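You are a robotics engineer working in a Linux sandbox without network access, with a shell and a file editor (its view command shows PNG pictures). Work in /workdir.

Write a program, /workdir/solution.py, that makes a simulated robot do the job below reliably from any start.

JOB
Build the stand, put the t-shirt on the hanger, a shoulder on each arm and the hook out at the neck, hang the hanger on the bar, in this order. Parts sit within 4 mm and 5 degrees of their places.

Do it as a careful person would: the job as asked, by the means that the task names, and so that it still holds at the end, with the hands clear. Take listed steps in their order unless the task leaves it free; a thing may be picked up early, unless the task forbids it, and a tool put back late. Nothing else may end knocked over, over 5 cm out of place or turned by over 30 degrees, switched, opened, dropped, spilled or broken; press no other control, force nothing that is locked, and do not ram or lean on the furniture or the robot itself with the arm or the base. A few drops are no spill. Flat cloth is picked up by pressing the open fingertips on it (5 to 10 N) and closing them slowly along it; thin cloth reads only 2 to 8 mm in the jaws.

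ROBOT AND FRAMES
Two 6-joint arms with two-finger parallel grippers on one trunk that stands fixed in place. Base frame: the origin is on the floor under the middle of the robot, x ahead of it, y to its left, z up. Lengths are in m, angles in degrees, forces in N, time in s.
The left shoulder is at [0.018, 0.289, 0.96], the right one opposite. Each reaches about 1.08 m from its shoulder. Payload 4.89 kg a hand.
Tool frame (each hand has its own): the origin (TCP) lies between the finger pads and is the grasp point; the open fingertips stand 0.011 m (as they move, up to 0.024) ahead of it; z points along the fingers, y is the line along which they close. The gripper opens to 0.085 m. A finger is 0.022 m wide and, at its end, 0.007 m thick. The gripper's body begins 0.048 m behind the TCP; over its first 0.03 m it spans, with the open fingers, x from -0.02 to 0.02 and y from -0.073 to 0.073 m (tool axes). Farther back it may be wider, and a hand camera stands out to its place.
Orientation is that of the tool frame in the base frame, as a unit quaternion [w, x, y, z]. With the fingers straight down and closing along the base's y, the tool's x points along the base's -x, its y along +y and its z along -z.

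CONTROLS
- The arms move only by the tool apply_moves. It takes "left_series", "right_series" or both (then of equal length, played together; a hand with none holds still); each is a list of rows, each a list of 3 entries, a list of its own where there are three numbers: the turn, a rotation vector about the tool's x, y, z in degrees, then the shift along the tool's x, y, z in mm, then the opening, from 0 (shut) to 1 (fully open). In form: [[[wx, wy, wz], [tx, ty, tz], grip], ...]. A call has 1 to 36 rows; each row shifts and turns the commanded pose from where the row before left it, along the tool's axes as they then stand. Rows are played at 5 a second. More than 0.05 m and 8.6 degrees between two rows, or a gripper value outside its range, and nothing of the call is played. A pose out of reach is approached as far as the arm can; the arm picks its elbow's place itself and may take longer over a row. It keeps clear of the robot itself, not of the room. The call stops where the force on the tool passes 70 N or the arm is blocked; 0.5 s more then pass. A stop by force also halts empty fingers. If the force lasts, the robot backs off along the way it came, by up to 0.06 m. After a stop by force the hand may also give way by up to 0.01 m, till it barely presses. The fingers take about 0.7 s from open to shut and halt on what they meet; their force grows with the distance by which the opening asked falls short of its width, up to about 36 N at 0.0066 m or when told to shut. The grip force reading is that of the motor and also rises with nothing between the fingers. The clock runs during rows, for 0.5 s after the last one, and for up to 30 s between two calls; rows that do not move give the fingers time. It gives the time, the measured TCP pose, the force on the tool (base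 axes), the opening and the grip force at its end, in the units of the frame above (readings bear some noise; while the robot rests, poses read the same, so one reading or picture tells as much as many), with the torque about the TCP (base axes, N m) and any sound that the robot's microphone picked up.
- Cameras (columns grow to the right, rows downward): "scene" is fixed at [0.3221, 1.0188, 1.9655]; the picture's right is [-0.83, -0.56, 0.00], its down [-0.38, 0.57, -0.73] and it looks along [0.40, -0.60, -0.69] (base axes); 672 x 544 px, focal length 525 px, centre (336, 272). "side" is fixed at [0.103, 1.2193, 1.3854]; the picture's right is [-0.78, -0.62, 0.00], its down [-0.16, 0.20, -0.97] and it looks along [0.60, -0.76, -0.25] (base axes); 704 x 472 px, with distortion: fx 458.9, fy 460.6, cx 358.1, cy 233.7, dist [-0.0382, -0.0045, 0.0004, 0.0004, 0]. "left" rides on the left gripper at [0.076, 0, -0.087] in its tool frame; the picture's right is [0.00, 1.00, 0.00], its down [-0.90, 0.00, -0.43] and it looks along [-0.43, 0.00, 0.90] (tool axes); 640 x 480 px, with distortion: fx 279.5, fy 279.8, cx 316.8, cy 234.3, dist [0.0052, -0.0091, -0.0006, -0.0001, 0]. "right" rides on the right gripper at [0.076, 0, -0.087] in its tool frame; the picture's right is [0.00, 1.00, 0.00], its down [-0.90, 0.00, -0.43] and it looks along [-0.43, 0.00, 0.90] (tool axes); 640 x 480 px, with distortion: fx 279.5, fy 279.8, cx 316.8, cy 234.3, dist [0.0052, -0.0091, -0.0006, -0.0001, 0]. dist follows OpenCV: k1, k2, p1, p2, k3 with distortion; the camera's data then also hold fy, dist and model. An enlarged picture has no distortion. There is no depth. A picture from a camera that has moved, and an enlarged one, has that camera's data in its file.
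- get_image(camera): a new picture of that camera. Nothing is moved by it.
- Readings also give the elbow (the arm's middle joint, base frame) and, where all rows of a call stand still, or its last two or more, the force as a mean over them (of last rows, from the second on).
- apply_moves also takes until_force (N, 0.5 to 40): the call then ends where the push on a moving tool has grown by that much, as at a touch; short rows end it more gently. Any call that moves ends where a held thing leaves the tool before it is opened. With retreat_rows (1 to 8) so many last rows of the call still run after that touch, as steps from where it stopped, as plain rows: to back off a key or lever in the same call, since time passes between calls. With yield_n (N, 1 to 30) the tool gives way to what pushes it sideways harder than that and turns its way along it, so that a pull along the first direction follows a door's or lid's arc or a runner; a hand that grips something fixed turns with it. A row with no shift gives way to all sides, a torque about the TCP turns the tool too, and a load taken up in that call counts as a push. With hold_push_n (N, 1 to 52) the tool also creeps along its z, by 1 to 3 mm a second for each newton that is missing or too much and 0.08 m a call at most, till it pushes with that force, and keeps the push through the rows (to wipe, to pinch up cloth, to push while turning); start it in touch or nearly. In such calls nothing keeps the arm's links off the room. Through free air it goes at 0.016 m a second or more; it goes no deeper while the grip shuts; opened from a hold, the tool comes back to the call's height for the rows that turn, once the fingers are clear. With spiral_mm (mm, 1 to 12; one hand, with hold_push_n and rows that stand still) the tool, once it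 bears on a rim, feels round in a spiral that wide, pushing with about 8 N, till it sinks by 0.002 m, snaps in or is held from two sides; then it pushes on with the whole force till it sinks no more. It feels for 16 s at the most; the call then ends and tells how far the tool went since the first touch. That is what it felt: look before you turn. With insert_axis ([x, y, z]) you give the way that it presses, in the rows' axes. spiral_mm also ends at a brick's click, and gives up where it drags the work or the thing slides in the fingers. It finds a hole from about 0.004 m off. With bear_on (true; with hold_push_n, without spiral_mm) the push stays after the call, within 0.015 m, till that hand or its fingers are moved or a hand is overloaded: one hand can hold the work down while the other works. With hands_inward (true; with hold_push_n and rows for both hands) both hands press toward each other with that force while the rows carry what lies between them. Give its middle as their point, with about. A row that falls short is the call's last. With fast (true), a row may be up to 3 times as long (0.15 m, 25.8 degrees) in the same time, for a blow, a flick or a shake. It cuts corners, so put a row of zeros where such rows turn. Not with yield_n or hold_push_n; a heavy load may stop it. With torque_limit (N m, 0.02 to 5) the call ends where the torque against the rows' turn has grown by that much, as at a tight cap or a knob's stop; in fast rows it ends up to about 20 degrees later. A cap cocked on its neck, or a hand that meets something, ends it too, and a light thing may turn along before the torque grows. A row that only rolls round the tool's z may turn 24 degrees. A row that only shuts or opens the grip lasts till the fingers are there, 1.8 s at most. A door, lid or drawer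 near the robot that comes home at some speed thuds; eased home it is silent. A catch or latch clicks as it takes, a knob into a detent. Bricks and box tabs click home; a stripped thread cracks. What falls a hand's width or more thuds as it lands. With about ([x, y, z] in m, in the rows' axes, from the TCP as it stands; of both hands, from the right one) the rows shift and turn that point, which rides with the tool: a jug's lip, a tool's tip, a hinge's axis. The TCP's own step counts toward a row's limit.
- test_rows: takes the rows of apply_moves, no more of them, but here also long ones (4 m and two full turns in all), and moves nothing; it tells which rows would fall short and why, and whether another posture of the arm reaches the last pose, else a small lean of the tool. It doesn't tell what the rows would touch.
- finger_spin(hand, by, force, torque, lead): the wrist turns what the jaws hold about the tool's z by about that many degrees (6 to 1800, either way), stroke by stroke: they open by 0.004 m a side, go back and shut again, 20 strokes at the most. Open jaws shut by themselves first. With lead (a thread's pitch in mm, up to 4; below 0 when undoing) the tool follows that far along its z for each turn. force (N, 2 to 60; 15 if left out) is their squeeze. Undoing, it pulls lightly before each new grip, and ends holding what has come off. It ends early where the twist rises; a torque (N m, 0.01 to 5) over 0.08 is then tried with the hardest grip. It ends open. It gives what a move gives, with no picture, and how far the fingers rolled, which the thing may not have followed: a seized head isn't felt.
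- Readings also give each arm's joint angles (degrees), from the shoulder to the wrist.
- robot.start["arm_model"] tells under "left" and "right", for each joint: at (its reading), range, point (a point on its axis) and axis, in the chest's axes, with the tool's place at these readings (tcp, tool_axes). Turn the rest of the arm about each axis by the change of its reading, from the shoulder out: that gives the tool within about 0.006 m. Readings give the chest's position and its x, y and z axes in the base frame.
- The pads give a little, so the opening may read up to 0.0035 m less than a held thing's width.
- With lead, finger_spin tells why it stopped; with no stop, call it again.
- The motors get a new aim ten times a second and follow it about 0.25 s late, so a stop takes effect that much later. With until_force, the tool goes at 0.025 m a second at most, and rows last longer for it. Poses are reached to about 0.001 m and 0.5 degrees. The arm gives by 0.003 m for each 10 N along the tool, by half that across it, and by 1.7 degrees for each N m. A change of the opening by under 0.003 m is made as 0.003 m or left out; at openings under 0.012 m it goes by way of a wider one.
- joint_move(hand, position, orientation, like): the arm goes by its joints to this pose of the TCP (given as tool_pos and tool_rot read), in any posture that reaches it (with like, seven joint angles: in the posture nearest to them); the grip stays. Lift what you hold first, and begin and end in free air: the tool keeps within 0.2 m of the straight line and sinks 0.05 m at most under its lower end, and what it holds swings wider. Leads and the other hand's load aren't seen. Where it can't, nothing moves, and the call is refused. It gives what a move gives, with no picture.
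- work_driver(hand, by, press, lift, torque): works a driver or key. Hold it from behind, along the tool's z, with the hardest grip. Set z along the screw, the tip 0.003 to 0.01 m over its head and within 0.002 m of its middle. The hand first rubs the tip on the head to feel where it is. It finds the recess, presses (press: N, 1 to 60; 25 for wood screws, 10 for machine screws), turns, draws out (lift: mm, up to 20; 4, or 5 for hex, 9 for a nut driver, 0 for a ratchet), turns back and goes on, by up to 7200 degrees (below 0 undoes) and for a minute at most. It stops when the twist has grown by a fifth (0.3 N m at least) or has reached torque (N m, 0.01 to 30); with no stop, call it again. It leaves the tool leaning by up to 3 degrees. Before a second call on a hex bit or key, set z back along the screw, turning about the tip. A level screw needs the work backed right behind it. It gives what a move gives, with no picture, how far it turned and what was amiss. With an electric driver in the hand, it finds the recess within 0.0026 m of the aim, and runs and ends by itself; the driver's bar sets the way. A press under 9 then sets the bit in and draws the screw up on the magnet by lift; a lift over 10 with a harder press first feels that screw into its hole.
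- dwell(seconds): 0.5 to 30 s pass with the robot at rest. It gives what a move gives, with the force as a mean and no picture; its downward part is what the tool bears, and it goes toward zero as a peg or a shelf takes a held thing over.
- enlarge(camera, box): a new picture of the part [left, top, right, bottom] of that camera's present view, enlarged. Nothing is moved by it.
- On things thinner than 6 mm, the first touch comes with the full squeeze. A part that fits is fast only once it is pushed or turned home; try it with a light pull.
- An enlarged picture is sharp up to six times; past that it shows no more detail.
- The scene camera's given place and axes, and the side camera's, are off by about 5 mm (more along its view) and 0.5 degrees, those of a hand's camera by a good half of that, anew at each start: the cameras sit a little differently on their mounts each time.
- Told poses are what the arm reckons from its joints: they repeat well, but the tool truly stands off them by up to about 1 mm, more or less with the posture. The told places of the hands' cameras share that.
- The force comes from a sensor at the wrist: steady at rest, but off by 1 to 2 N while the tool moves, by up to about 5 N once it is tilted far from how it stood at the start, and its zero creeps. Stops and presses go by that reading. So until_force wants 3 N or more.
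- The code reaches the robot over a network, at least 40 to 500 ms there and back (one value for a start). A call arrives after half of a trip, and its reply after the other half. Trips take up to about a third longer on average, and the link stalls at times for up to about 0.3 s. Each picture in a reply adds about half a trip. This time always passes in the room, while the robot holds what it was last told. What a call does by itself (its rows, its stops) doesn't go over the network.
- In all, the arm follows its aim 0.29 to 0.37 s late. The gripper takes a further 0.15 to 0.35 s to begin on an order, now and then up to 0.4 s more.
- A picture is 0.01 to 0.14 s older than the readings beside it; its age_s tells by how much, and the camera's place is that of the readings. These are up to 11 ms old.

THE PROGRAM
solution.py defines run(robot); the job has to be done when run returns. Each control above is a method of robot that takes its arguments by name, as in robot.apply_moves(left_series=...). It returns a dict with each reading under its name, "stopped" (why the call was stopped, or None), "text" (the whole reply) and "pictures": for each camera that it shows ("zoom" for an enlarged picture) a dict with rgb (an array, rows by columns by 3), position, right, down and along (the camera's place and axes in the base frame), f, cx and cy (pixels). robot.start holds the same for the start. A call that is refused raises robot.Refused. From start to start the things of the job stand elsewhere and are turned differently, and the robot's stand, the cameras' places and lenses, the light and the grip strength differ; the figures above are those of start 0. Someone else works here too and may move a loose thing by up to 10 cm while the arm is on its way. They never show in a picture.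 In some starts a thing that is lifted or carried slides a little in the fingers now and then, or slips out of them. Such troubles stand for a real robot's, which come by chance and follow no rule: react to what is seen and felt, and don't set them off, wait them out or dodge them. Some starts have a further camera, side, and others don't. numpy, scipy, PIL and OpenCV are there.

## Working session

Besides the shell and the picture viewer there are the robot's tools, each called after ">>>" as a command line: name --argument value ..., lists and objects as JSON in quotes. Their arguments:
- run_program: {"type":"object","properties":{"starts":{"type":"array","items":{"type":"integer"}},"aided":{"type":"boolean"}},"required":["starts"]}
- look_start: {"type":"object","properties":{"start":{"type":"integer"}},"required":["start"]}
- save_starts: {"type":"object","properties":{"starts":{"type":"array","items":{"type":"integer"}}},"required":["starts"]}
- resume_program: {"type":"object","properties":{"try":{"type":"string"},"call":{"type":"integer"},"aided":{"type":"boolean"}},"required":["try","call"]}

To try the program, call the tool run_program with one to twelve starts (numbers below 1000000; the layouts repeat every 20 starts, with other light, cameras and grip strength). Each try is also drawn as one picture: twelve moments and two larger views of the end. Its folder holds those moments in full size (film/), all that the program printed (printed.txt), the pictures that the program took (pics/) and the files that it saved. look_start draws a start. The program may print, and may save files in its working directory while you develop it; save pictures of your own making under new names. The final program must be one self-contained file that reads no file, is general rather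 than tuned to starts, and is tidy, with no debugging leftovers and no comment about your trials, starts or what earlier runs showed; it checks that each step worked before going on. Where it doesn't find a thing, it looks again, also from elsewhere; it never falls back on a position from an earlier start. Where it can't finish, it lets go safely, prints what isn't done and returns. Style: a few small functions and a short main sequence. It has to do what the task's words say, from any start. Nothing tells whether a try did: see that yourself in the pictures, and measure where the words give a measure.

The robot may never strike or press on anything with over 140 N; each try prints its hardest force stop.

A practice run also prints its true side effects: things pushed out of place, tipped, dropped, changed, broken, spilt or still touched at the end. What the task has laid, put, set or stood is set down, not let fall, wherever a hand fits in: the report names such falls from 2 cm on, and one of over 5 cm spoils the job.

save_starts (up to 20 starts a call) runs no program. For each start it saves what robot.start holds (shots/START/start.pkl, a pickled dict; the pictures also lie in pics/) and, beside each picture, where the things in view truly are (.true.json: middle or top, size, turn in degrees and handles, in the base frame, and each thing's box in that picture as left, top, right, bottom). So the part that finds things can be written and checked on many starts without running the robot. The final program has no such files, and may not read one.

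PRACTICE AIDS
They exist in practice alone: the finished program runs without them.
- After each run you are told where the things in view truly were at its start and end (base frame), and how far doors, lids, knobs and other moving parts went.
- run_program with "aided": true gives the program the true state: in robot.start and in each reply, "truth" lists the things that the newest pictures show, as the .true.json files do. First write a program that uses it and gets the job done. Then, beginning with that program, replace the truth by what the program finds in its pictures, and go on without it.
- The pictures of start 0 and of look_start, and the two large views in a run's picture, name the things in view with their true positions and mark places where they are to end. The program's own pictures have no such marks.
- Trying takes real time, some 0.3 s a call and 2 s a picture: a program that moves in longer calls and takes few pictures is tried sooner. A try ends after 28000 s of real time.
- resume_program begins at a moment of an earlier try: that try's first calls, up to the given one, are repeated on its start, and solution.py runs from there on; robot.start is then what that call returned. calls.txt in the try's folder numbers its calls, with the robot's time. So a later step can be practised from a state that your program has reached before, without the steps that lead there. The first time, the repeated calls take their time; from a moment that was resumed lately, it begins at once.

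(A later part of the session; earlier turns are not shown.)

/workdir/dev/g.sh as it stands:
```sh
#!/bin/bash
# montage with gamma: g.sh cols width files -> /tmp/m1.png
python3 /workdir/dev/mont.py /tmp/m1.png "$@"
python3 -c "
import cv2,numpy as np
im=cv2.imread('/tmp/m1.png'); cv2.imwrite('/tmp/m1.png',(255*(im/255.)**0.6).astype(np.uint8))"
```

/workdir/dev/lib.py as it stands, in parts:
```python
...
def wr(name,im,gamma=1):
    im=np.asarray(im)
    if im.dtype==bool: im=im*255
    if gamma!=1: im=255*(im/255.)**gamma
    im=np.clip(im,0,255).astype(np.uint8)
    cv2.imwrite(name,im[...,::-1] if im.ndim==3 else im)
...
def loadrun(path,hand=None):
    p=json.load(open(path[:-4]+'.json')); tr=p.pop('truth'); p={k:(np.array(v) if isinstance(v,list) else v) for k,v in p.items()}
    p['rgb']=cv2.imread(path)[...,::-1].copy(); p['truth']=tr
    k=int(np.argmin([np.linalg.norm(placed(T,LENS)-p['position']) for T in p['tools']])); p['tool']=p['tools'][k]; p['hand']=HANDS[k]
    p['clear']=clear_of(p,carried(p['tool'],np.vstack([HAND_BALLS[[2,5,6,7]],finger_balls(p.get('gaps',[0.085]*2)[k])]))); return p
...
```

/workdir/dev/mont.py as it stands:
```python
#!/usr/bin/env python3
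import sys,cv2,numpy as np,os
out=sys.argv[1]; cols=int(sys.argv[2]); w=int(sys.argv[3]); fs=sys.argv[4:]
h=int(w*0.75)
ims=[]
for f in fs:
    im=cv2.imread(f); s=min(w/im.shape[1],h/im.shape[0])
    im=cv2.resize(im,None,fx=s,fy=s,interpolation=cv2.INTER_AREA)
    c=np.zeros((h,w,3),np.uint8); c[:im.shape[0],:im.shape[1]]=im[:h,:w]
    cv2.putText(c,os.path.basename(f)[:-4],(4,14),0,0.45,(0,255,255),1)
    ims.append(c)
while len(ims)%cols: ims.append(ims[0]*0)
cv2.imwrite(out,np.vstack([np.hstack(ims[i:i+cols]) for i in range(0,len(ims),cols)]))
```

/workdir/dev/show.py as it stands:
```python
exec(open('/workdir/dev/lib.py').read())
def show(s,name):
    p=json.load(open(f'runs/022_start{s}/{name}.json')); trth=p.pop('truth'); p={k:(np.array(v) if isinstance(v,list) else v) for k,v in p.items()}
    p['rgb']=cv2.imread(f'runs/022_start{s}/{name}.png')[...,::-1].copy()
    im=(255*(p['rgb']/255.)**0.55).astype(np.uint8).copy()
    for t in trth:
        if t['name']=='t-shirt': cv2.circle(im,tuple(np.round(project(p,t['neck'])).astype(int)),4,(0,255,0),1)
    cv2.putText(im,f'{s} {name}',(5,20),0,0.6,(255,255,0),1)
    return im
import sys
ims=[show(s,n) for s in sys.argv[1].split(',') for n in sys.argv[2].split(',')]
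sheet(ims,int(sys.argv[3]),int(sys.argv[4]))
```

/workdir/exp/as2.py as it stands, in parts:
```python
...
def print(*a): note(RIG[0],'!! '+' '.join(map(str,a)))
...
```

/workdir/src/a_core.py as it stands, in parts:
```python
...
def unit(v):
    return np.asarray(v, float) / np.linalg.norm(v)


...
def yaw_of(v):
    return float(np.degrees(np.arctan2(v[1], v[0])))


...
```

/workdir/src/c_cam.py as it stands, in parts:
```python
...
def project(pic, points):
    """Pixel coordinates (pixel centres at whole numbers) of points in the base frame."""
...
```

View /tmp/m1.png

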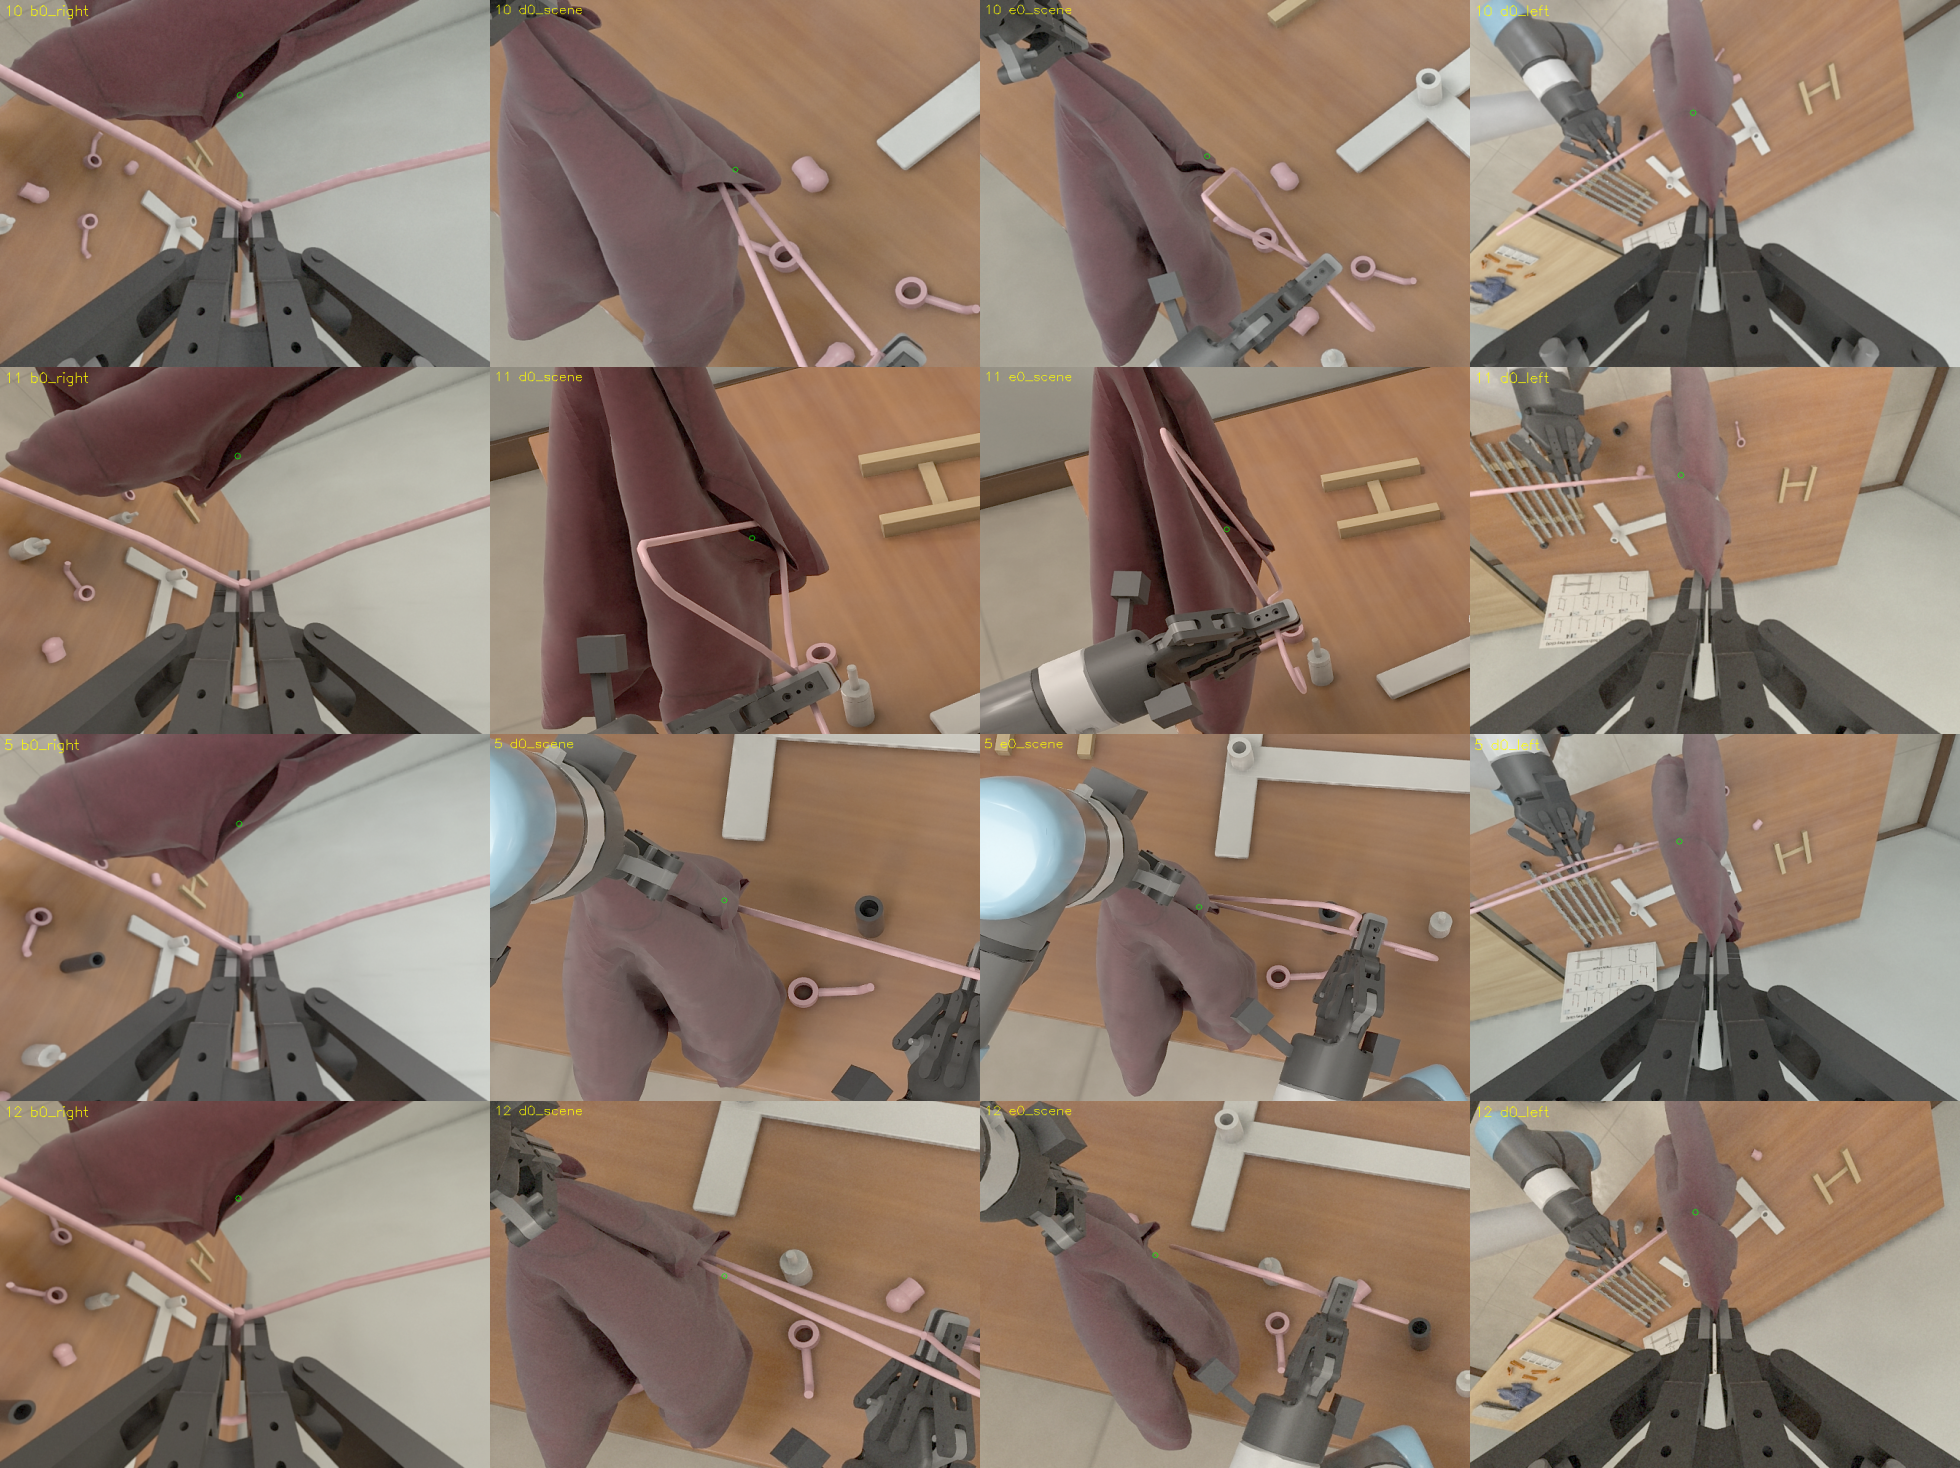

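```bash
cd /workdir && cat > dev/upright.py <<'EOF'
exec(open('/workdir/dev/lib.py').read())
def load(path):
    p=json.load(open(path+'.json')); trth=p.pop('truth'); p={k:(np.array(v) if isinstance(v,list) else v) for k,v in p.items()}
    p['rgb']=cv2.imread(path+'.png')[...,::-1].copy(); p['truth']=trth
    p['neck']=np.array([t['neck'] for t in trth if t['name']=='t-shirt'][0]); return p
def upright(p,M,size=(0.16,0.24),px=0.0005,gamma=0.5):
    """vertical plane through M facing the camera"""
    d=unit((M-p['position'])*[1,1,0]); r=np.cross(d,Z)
    i,j=np.mgrid[:int(size[1]/px),:int(size[0]/px)]
    P=M+((j*px-size[0]/2)[...,None])*r+((size[1]/2-i*px)[...,None])*Z
    uv=project(p,P).astype(np.float32)
    im=(255*(cv2.remap(p['rgb'],uv[...,0],uv[...,1],cv2.INTER_CUBIC)/255.)**gamma).astype(np.uint8).copy()
    el=np.degrees(np.arcsin(unit(M-p['position'])[2]))
    cv2.putText(im,f'az {yaw_of(d):.0f} el {el:.0f}',(5,20),0,0.6,(255,255,0),1)
    cv2.circle(im,(im.shape[1]//2,im.shape[0]//2),3,(0,255,0),1)
    return im
EOF
cat > /tmp/a.py <<'EOF'
exec(open('/workdir/dev/upright.py').read())
rows=[]
for ss in ((1,10),(11,5),(12,13)):
    ims=[]
    for s in ss:
        for n in ('a0_right','b0_right','c0_scene'):
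            p=load(f'runs/022_start{s}/{n}'); ims.append(upright(p,p['neck']))
        print(s,p['neck']-p['tools'][0][:3,3], yaw_of(p['neck']-p['tools'][0][:3,3]))
    rows.append(np.hstack(ims))
wr('/tmp/m1.png',np.vstack(rows))
EOF
python3 /tmp/a.py
```

```text
1 [ 0.0366 -0.0608 -0.3132] -58.95316603047892
10 [ 0.0383 -0.0474 -0.3164] -51.0612037379336
11 [ 0.0319 -0.042  -0.3191] -52.782464423646054
5 [ 0.0298 -0.0533 -0.3153] -60.79046892814743
12 [ 0.0375 -0.0509 -0.3141] -53.61948812648886
13 [ 0.0391 -0.0505 -0.3143] -52.25090635123394
```

View /tmp/m1.png

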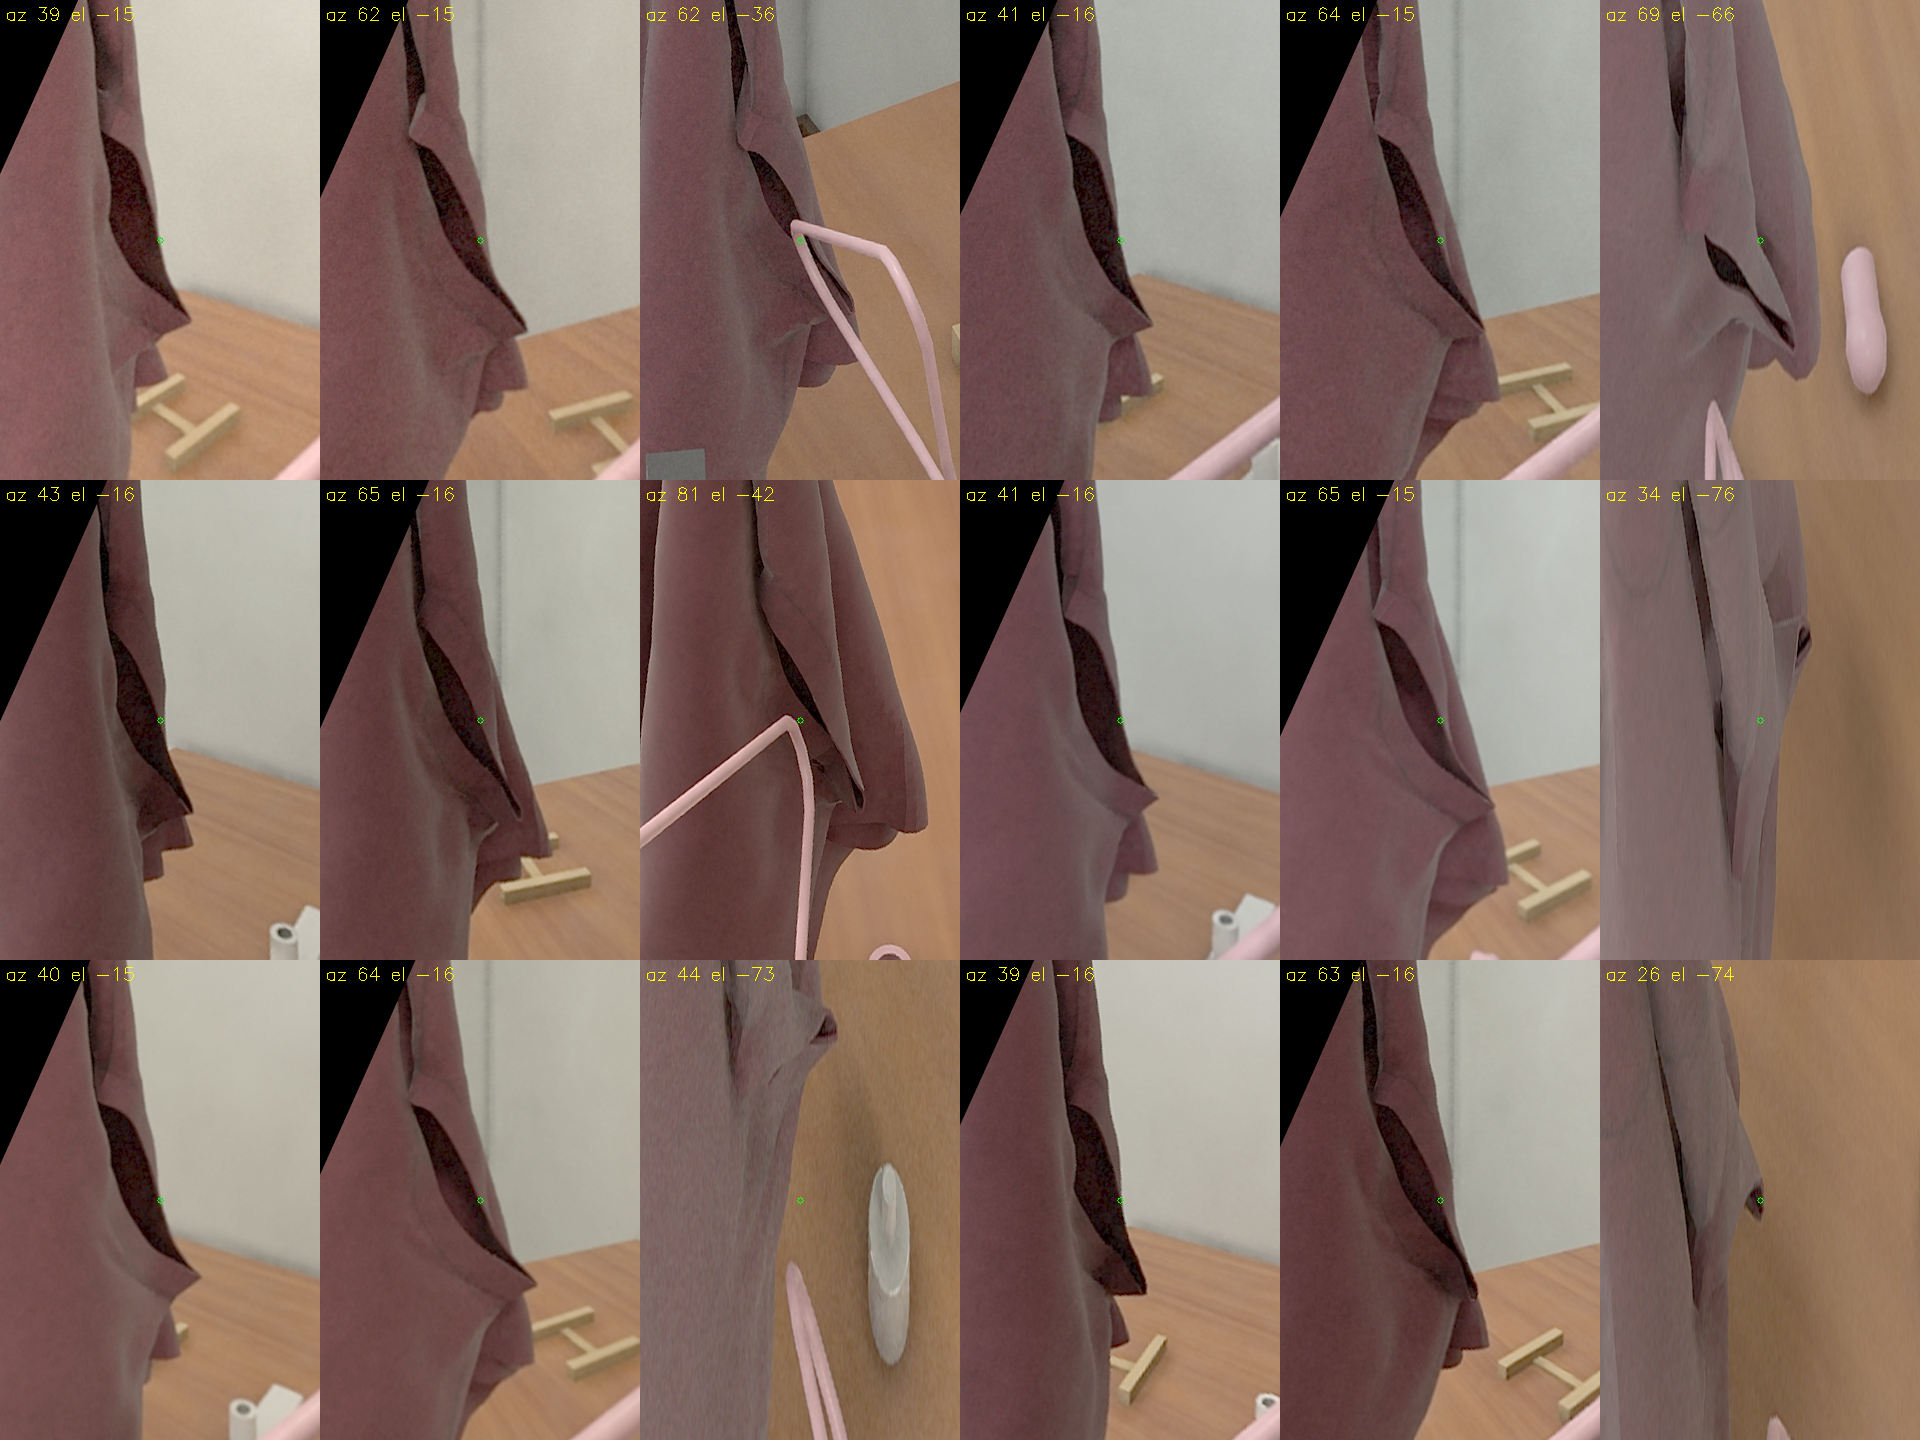

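```bash
cd /workdir
cat exp/sh12.py; ls runs/017_start11 | grep png | tr '\n' ' '; head -1 runs/022_start1/log.txt; grep -h "a0 \|a1 \|r 0.540" runs/022_start1/log.txt | cut -c1-30
```

```text
NOSE=np.array([-0.166,-0.080]); TIP1=(0.184,-0.080)
def ring_way(rho):
    way=[[(-0.06,-0.126,45),(-0.11,-0.122,28)],[(-0.155,-0.080-rho+0.002,5)]]
    for d in (-25,-50,-75,-100):
        m=heading(d+90)[:2]; p=NOSE-rho*m-0.005*heading(d)[:2]
        way.append([(p[0],p[1],max(d,-90))])
    way.append([(-0.19,-0.035,-90),(-0.15,-0.012,-90)]); way.append([(-0.085,0.02,-75)])
    return way
def run(robot):
    rig=Rig(robot)
    n=layout(rig)
    #          kind az slide depth  a      b     rho
    kind,az,slide,deep,pa,pb,rho={
      0:('A',-90,0.035,0.010,0,-45,0.042), 11:('A',-90,0.035,0.010,-30,-20,0.047), 14:('A',-80,0.05,0.008,-15,-45,0.042), 15:('A',-90,0.02,0.012,-30,-45,0.047),
      16:('A',-80,0.04,0.006,-15,-10,0.040), 1:('A',-70,0.045,0.008,-30,-45,0.047), 3:('A',-100,0.035,0.008,0,-20,0.042),
      13:('T',-90,0.035,0.010,0.06,0.745,0.042), 18:('T',-80,0.02,0.010,0.075,0.75,0.047), 10:('T',-90,0.045,0.008,0.075,0.755,0.042),
      5:('T',-80,0.03,0.010,0.05,0.743,0.047), 12:('T',-70,0.035,0.008,0.09,0.76,0.042)}[n]
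    log=open('log.txt','w')
    def note(m):
        s=shirt(rig); log.write(f"t={rig.now['clock']} {m} gaps {rig.gap('left')} {rig.gap('right')} F {rig.force('left')} {rig.force('right')} T {rig.now['left_torque']} neck {s['neck']} {[(t['yaw'],t['tilt']) for t in truth(rig,'hanger')]}\n"); log.flush()
    base=truth(rig,'rail base')[0]['centre']; edge=EDGE[n]; y0=base[1]+0.01
    H0=hanger_frame(truth(rig,'hanger')[0]); p=np.array(shirt(rig)['corners'][0])
    if kind=='T': clear_table(rig,edge,y0)
    C=np.array([0.63,0.24,1.40]); F=heading(45); L=heading(135); roll=-150-(az+90)+180
    N=np.array([0.62,0.18,1.10]); T=tool([p[0],p[1],0.85],135)
    mv(rig,left=[tool([0.6,0.4,1.05],67),T],right=[tool([0.55,-0.1,1.15],30,45),tool(N-0.15*F,45,90)],grips={'left':0.6,'right':1})
    mv(rig,left=shifted(T,-0.106*Z)); rig.jaws('left',0,1)
    mv(rig,left=[shifted(T,0.15*Z),tool(C+[0,0.12,0],45,8),tool(C,-20,15,roll)],rest=6)
    rig.picture('right')
    d=wrap(az-yaw_of(np.array(shirt(rig)['neck'])-C-[0.002,0.008,0])); roll-=d
    mv(rig,left=tool(C,-20,15,roll),swing=4,rest=5)
    save('a',rig.picture('right')); note(f'a roll {roll}')
    N=np.array(shirt(rig)['neck']); along=unit(-0.45*L-0.89*Z); out=np.cross(along,F); out*=np.sign(out@-L)
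    G=N+deep*F
    mv(rig,right=[tool(G-0.09*F,45,90,-25),tool(G-0.05*F,45,90,-25)],grips={'right':0.27}); save('b',rig.picture('right'))
    G2=G+slide*along+0.012*out-0.1*slide*F
    mv(rig,right=[tool(G,45,90,-25),tool(G+0.012*out,45,90,-25),tool(G2,45,90,-25)],step=0.015); save('c',rig.picture('right'))
    rig.jaws('right',0,1); save('d',rig.picture('right')); note('grasp')
    if rig.gap('right')<0.0007: return
    span=np.linalg.norm(C-G2)-0.012
    GH=stem_grasp(H0); TH=H0@GH
    def fetch():
        mv(rig,left=[shifted(TH,[-0.12,0,0.2]),shifted(TH,0.05*Z)],grips={'left':0.35})
        mv(rig,left=TH,step=0.025); rig.jaws('left',0,1)
    def snap(name,M,size=0.6):
        save(name,rig.picture('right')); save(name+'l',rig.picture('left')); save(name+'s',zoom_on(rig,'scene',M,size))
        if 'side' in robot.start['pictures'] and kind=='A': save(name+'t',zoom_on(rig,'side',M,size))
        note(name)
    def both(TL,TR,**a):
        s=rig.move(left=TL,right=TR,**a)
        log.write(f"   {s} off L {rig.pose('left')[:3,3]-TL[-1][:3,3]} R {rig.pose('right')[:3,3]-TR[-1][:3,3]}\n")
        return s
    if kind=='A':
        P=np.array([0.47,-0.04,1.26]); TR=tool(P,45,pa,90)
        mv(rig,left=[tool([0.68,0.26,1.33],-20,15,roll),tool(P+0.26*F+0.03*L-0.1*Z,-20,15,0)],right=[tool([0.54,0.05,1.17],45,50,30),tool(P,45,15,90)])
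        rig.jaws('left',0.6,1)
        mv(rig,left=tool([0.72,0.35,1.2],-10,10),right=TR)
        fetch()
        FLIP=np.diag([-1.0,1,-1,1])
        def hanger(point,uv,al):
            u=F*np.cos(np.radians(al))+Z*np.sin(np.radians(al)); v=-F*np.sin(np.radians(al))+Z*np.cos(np.radians(al))
            return frame(np.array(point)-uv[0]*u-uv[1]*v,np.column_stack([u,v,np.cross(u,v)]))@FLIP@GH
        zt=TR[:3,2]; m=np.cross(zt,L); m*=np.sign(m@F)
        al=-155+pa*0.5; dd=-90+pa-al
        def nose(y,z): return hanger(P+y*m+z*zt,(0.166,-0.080),al)
        mv(rig,left=[shifted(TH,0.05*Z),tool([0.78,0.4,1.05],-20,45,-60),nose(0.12,0.04)])
        M=P+0.08*F-0.1*Z
        mv(rig,left=nose(0.036,0.016),step=0.03); snap('e',M)
        mv(rig,left=[nose(0.031,0.032),nose(0.02,0.045),nose(0,0.051)],step=0.01); snap('f',M)
        vb=-0.0975-0.006-0.024*np.sin(np.radians(dd))-0.009*np.cos(np.radians(dd))
        mv(rig,left=[hanger(P,(0.12,vb),al),hanger(P,(0.07,vb),al)],step=0.02); snap('g',M)
        mv(rig,left=hanger(P,(-0.01,vb),al),step=0.02); snap('h',M)
        way=ring_way(rho); als=[-100,-75,pb-10,pb-5,pb,pb*0.6,pb*0.3,0]; was=al
        for k,(st,a1) in enumerate(zip(way,als)):
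            TL,TRs=[],[]
            for i,(u,v,d) in enumerate(st):
                a=was+(a1-was)*(i+1)/len(st); TL.append(hanger(P,(u,v),a)); TRs.append(tool(P,45,90+a+d,90))
            was=a1
            s=both(TL,TRs,step=0.015,swing=7,rest=1); snap(f'i{k}',M)
            if s or rig.gap('right')<0.0007: return
            if k==2 and np.linalg.norm(rig.force('right'))<8: return
        rig.jaws('right',0.4,1)
        mv(rig,right=[shifted(rig.pose('right'),0.06*Z),tool([0.45,-0.28,1.3],45,40),tool([0.78,-0.25,1.15],95,60)],left=[shifted(rig.pose('left'),[0.01,0.02,0.0]),tool([0.58,0.15,1.35],-35,90),tool([0.58,0.2,1.35],-20,90)],rest=3)
        snap('z',np.array([0.58,0.2,1.15]),0.9)
        return
    de=-25; S,A=heading(de),heading(de+90); h,zh=pa,pb
    sk=0.10; wide=np.sqrt(span**2-sk**2)-0.01
    Q=np.array([edge+0.06,0.02,0.72]); top=min(base[0]-0.11-Q[0],0.2)
    def lay(s,z,f):
        R=Q+s*S+(z+0.024)*Z
        return tool(Q+(s+sk*f)*S+wide*A+(0.024+max(z-sk*(1-f),0.03))*Z,-50,30,30-60*f),tool(R,de+90,20)
    W=[lay(top-0.03,0.52,0),lay(top+0.01,0.36,0),lay(top,top+0.06,0),lay(top/2,top/2+h+0.02,0.4),lay(0,h,1)]
    mv(rig,left=[tool([0.68,0.3,1.33],-30,20,roll),W[0][0]],right=[tool([0.64,0.05,1.17],60,55,-10),W[0][1]],rest=3)
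    save('es',zoom_on(rig,'scene',Q+[0.1,0.1,0.3],0.9))
    mv(rig,left=[q[0] for q in W[1:]],right=[q[1] for q in W[1:]],step=0.03)
    rig.jaws('left',0.6,1)
    mv(rig,left=[shifted(W[-1][0],[-0.01,0.04,0.06]),tool([0.7,0.42,1.0],0)])
    fetch()
    def flat(s,l,a,z=zh): return flat_hanger(Q+s*S+l*A+(z-0.72)*Z,TIP1,de+a)
    M=Q+0.04*S+0.06*A+0.03*Z
    start=flat(-0.06,0.03,30)@GH
    mv(rig,left=[shifted(TH,0.05*Z),tool([0.7,0.4,0.95],50),shifted(start,[-0.02,0.08,0.08]),start]); snap('e',M)
    mv(rig,left=[flat(0.03,0.045,30)@GH,flat(0.085,0.09,45)@GH],step=0.02); snap('f',M)
    H3,H4=flat(0.105,0.17,62),flat(0.12,0.26,75); up=0.72+h+0.024-zh
    mv(rig,left=H3@GH,right=tool(at(H3,0.03,-0.115,up*0.85),de+90,25),step=0.02); snap('g',M)
    mv(rig,left=H4@GH,right=tool(at(H4,-0.06,-0.125,0.04),de+90,30),step=0.02); snap('h',M)
    H=flat(0.14,0.26,75,0.81)
    for k,st in enumerate(ring_way(rho)):
        TRs=[tool(at(H,u,v,-0.004+0.02*(d==45)+0.025*(k>5)),min(75,de+75+d),55 if k<7 else 35) for u,v,d in st]
        s=both([H@GH]*len(st),TRs,step=0.015,swing=7,rest=1); snap(f'i{k}',M)
        if s or rig.gap('right')<0.0007: return
        if k==2 and np.linalg.norm(rig.force('right'))<8: return
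    rig.jaws('right',0.4,1); T=rig.pose('left')
    mv(rig,right=[shifted(rig.pose('right'),[-0.02,-0.03,0.08]),tool([edge+0.02,y0-0.25,1.0],50,25)]); snap('y',M)
    mv(rig,left=[shifted(T,0.15*Z),tool([0.6,0.22,1.15],90,30),tool([0.6,0.22,1.3],30,70),tool([0.6,0.2,1.35],-20,90)],right=[tool([0.5,-0.25,1.0],50,45)]*2+[tool([0.6,-0.25,1.15],70,60),tool([0.78,-0.25,1.15],95,60)],rest=3)
    snap('z',np.array([0.58,0.2,1.15]),0.9)
a.png b.png c.png d.png e.png el.png es.png et.png f.png film.png fl.png fs.png ft.png g.png gl.png gs.png gt.png h.png hl.png hs.png ht.png i0.png i0l.png i0s.png i0t.png i1.png i1l.png i1s.png i1t.png i2.png i2l.png i2s.png i2t.png i3.png i3l.png i3s.png i3t.png i4.png i4l.png i4s.png i4t.png i5.png i5l.png i5s.png i5t.png i6.png i6l.png i6s.png i6t.png [05:45:22 t=46.8] cal [-0.494  -1.5899 -2.5512] [0.8497 0.7654]
[05:51:31 t=143.7] a0 gaps 0.0
[05:57:39 t=169.7] r 0.540 gap
[05:59:11 t=175.7] a1 gaps 0.0
[06:05:38 t=202.1] r 0.540 gap
```

```bash
cd /workdir && R=runs/017_start; dev/g.sh 6 320 ${R}11/{el,fl,gl,e,f,g}.png ${R}11/{et,ft,gt,ht,i2t,i6t}.png ${R}0/{el,fl,gl,et,ft,gt}.png ${R}14/{el,fl,gl,es,fs,gs}.png ${R}15/{el,fl,gl,es,fs,gs}.png  ${R}1/{el,fl,gl,es,fs,gs}.png; cut -c1-150 ${R}11/log.txt | grep -v "off L" | tail -11
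```

```text
t=55.7 f gaps 0.0059 0.0018 F [ 2.1  4.8 -8.1] [-3.3 -2.8  2.2] T [-0.05, -0.58, -0.22] neck [0.479, -0.056, 1.24] [(45.0, 170)]
t=58.9 g gaps 0.0059 0.0018 F [-0.9  2.  -3.5] [-1.5 -0.3 -1.7] T [-0.24, -0.33, -0.12] neck [0.479, -0.057, 1.238] [(45.0, 172)]
t=62.2 h gaps 0.0059 0.0018 F [-1.4  2.  -2.9] [-1.1 -0.5 -1.7] T [-0.2, -0.27, -0.08] neck [0.477, -0.057, 1.238] [(45.0, 172)]
t=66.9 i0 gaps 0.0059 0.0018 F [-1.9  0.5 -1. ] [ 0.6  1.  -2.7] T [-0.35, -0.27, -0.13] neck [0.489, -0.043, 1.235] [(46.0, 103)]
t=70.5 i1 gaps 0.0059 0.0018 F [-8.  -5.   3.1] [ 6.2  6.7 -7.1] T [-0.58, -0.18, -0.15] neck [0.494, -0.036, 1.233] [(-137.0, 79)]
t=75.5 i2 gaps 0.0063 0.0021 F [-21.4 -17.7  -6.2] [18.3 19.3  2.6] T [-0.54, -0.02, -0.17] neck [0.501, -0.028, 1.252] [(-136.0, 37)]
t=78.9 i3 gaps 0.0073 0.0038 F [-26.6 -23.   -9.9] [24.4 24.9  6.3] T [-0.64, 0.09, -0.22] neck [0.499, -0.03, 1.25] [(-135.0, 34)]
t=82.4 i4 gaps 0.0077 0.0053 F [-13.7 -10.2 -26.6] [11.9 11.8 22.4] T [-0.28, -0.25, -0.16] neck [0.494, -0.033, 1.255] [(-135.0, 37)]
t=85.5 i5 gaps 0.0088 0.0035 F [ 12.4  16.2 -25.6] [-8.7 -9.  21. ] T [0.07, -0.48, -0.1] neck [0.489, -0.039, 1.244] [(-135.0, 24)]
   stopped in row 7 (left hand): the force on the tool passed its limit at 83 N (the readings are from after the stop); the commanded pose is now the 
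t=89.2 i6 gaps 0.0101 0.0024 F [-0.6  3.4 -5.7] [-2.1 -2.1  2.1] T [0.13, -0.55, -0.02] neck [0.48, -0.049, 1.232] [(-134.0, 17)][ WARN:0@0.190] global loadsave.cpp:275 findDecoder imread_('runs/017_start0/fl.png'): can't open/read file: check file path/integrity
Traceback (most recent call last):
  File "/workdir/dev/mont.py", line 7, in <module>
    im=cv2.imread(f); s=min(w/im.shape[1],h/im.shape[0])
                              ^^^^^^^^
AttributeError: 'NoneType' object has no attribute 'shape'
```

View /tmp/m1.png

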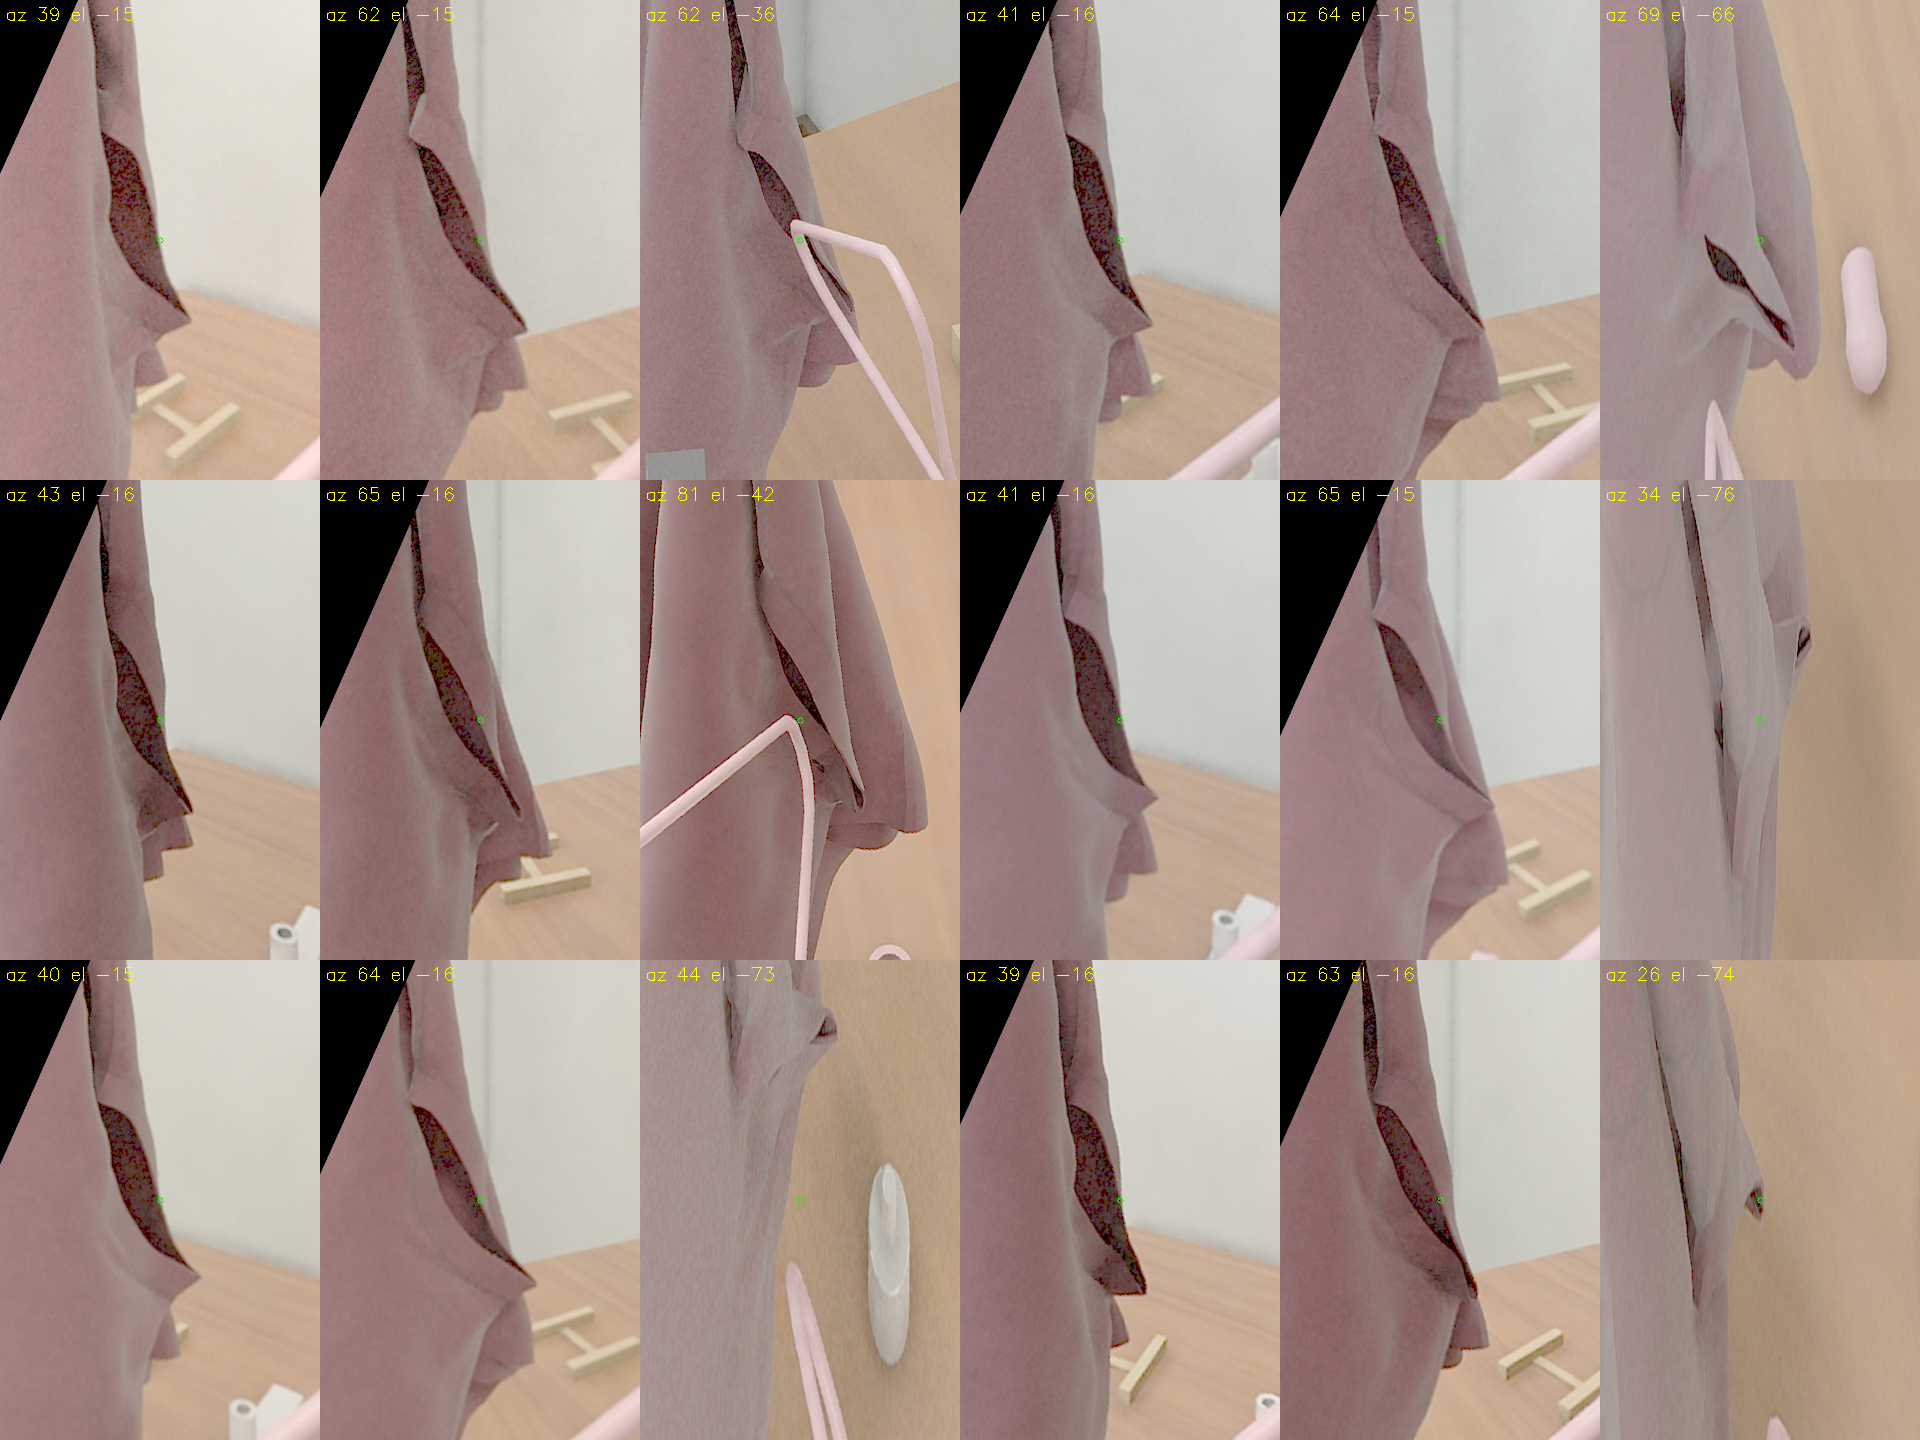

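```bash
cd /workdir && R=runs/017_start; for s in 0 11 14 15 16 1 3; do echo $s $(ls $R$s | grep -E '^(el|gl|hl|i2l)\.png' | tr '\n' ' ') $(grep "i2 " $R$s/log.txt | cut -c1-90); done; dev/g.sh 6 300 $(ls ${R}11/{el,fl,gl,e,es,hs}.png ${R}14/{el,fl,gl,e,es,hs}.png ${R}15/{el,fl,gl,e,es,hs}.png ${R}1/{el,fl,gl,e,es,hs}.png -U 2>/dev/null)
```

```text
0 el.png
11 el.png gl.png hl.png i2l.png t=75.5 i2 gaps 0.0063 0.0021 F [-21.4 -17.7 -6.2] [18.3 19.3 2.6] T [-0.54, -0.02, -0.17
14
15 el.png
16 el.png
1 el.png
3 el.png
```

```bash
cd /workdir && R=runs/017_start; for s in 0 15 16 1 3; do tail -1 $R$s/log.txt | cut -c1-170; tail -2 $R$s/printed.txt | cut -c1-200; done; dev/g.sh 6 310 $(ls -U ${R}{0,11,15,16,1,3}/el.png ${R}{0,11,15,16,1,3}/e.png ${R}{0,11,15,16,1,3}/es.png ${R}11/{fl,gl,fs,gs,hs,i2s}.png 2>/dev/null)
```

```text
t=44.0 e gaps 0.0063 0.0018 F [-1.1  2.8  3. ] [ 0.2  0.2 -0.4] T [0.3, 0.44, -0.25] neck [0.486, -0.052, 1.241] [(45.0, 159)]
left_joint angles: [2.2, 12.5, 0.0, 122.7, 220.3, 50.3, 153.6]
left_elbow: [0.1519, 0.41, 1.375
t=43.5 e gaps 0.0063 0.0015 F [-0.2 -0.8  0.2] [-0.1 -1.5 -1.5] T [0.21, 0.1, 0.0] neck [0.48, -0.053, 1.256] [(45.0, 174)]
left_joint angles: [5.7, 19.9, 0.0, 126.0, 235.2, 52.4, 171.8]
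left_elbow: [0.203, 0.3989, 1.3
t=54.0 e gaps 0.0065 0.0016 F [ 2.2 -0.2 -0.2] [ 0.4  0.4 -1. ] T [0.01, 0.01, -0.14] neck [0.481, -0.047, 1.23] [(45.0, 166)]
left_joint angles: [4.1, 13.2, 0.0, 125.0, 220.6, 52.4, 159.4]
left_elbow: [0.1561, 0.4061, 1.
t=49.9 e gaps 0.0064 0.0016 F [ 0.7 -1.9  0.1] [-0.4  0.3  1. ] T [0.05, 0.13, 0.16] neck [0.478, -0.051, 1.225] [(46.0, 174)]
left_joint angles: [6.5, 11.9, 0.0, 127.0, 215.9, 55.1, 164.5]
left_elbow: [0.1461, 0.4031, 1
t=46.5 e gaps 0.0065 0.0017 F [ 0.3  0.6 -0.6] [ 0.4  0.1 -0.5] T [-0.11, -0.08, -0.17] neck [0.486, -0.049, 1.24] [(45.0, 159)]
left_joint angles: [3.5, 8.3, 0.0, 122.8, 209.4, 54.4, 149.2]
left_elbow: [0.1209, 0.409, 1.38
```

```bash
cd /workdir && R=runs/017_start; for s in 0 15 16 1 3; do grep -i -m2 "stop\|force on" $R$s/printed.txt | cut -c1-260; done
```

```text
(no output)
```

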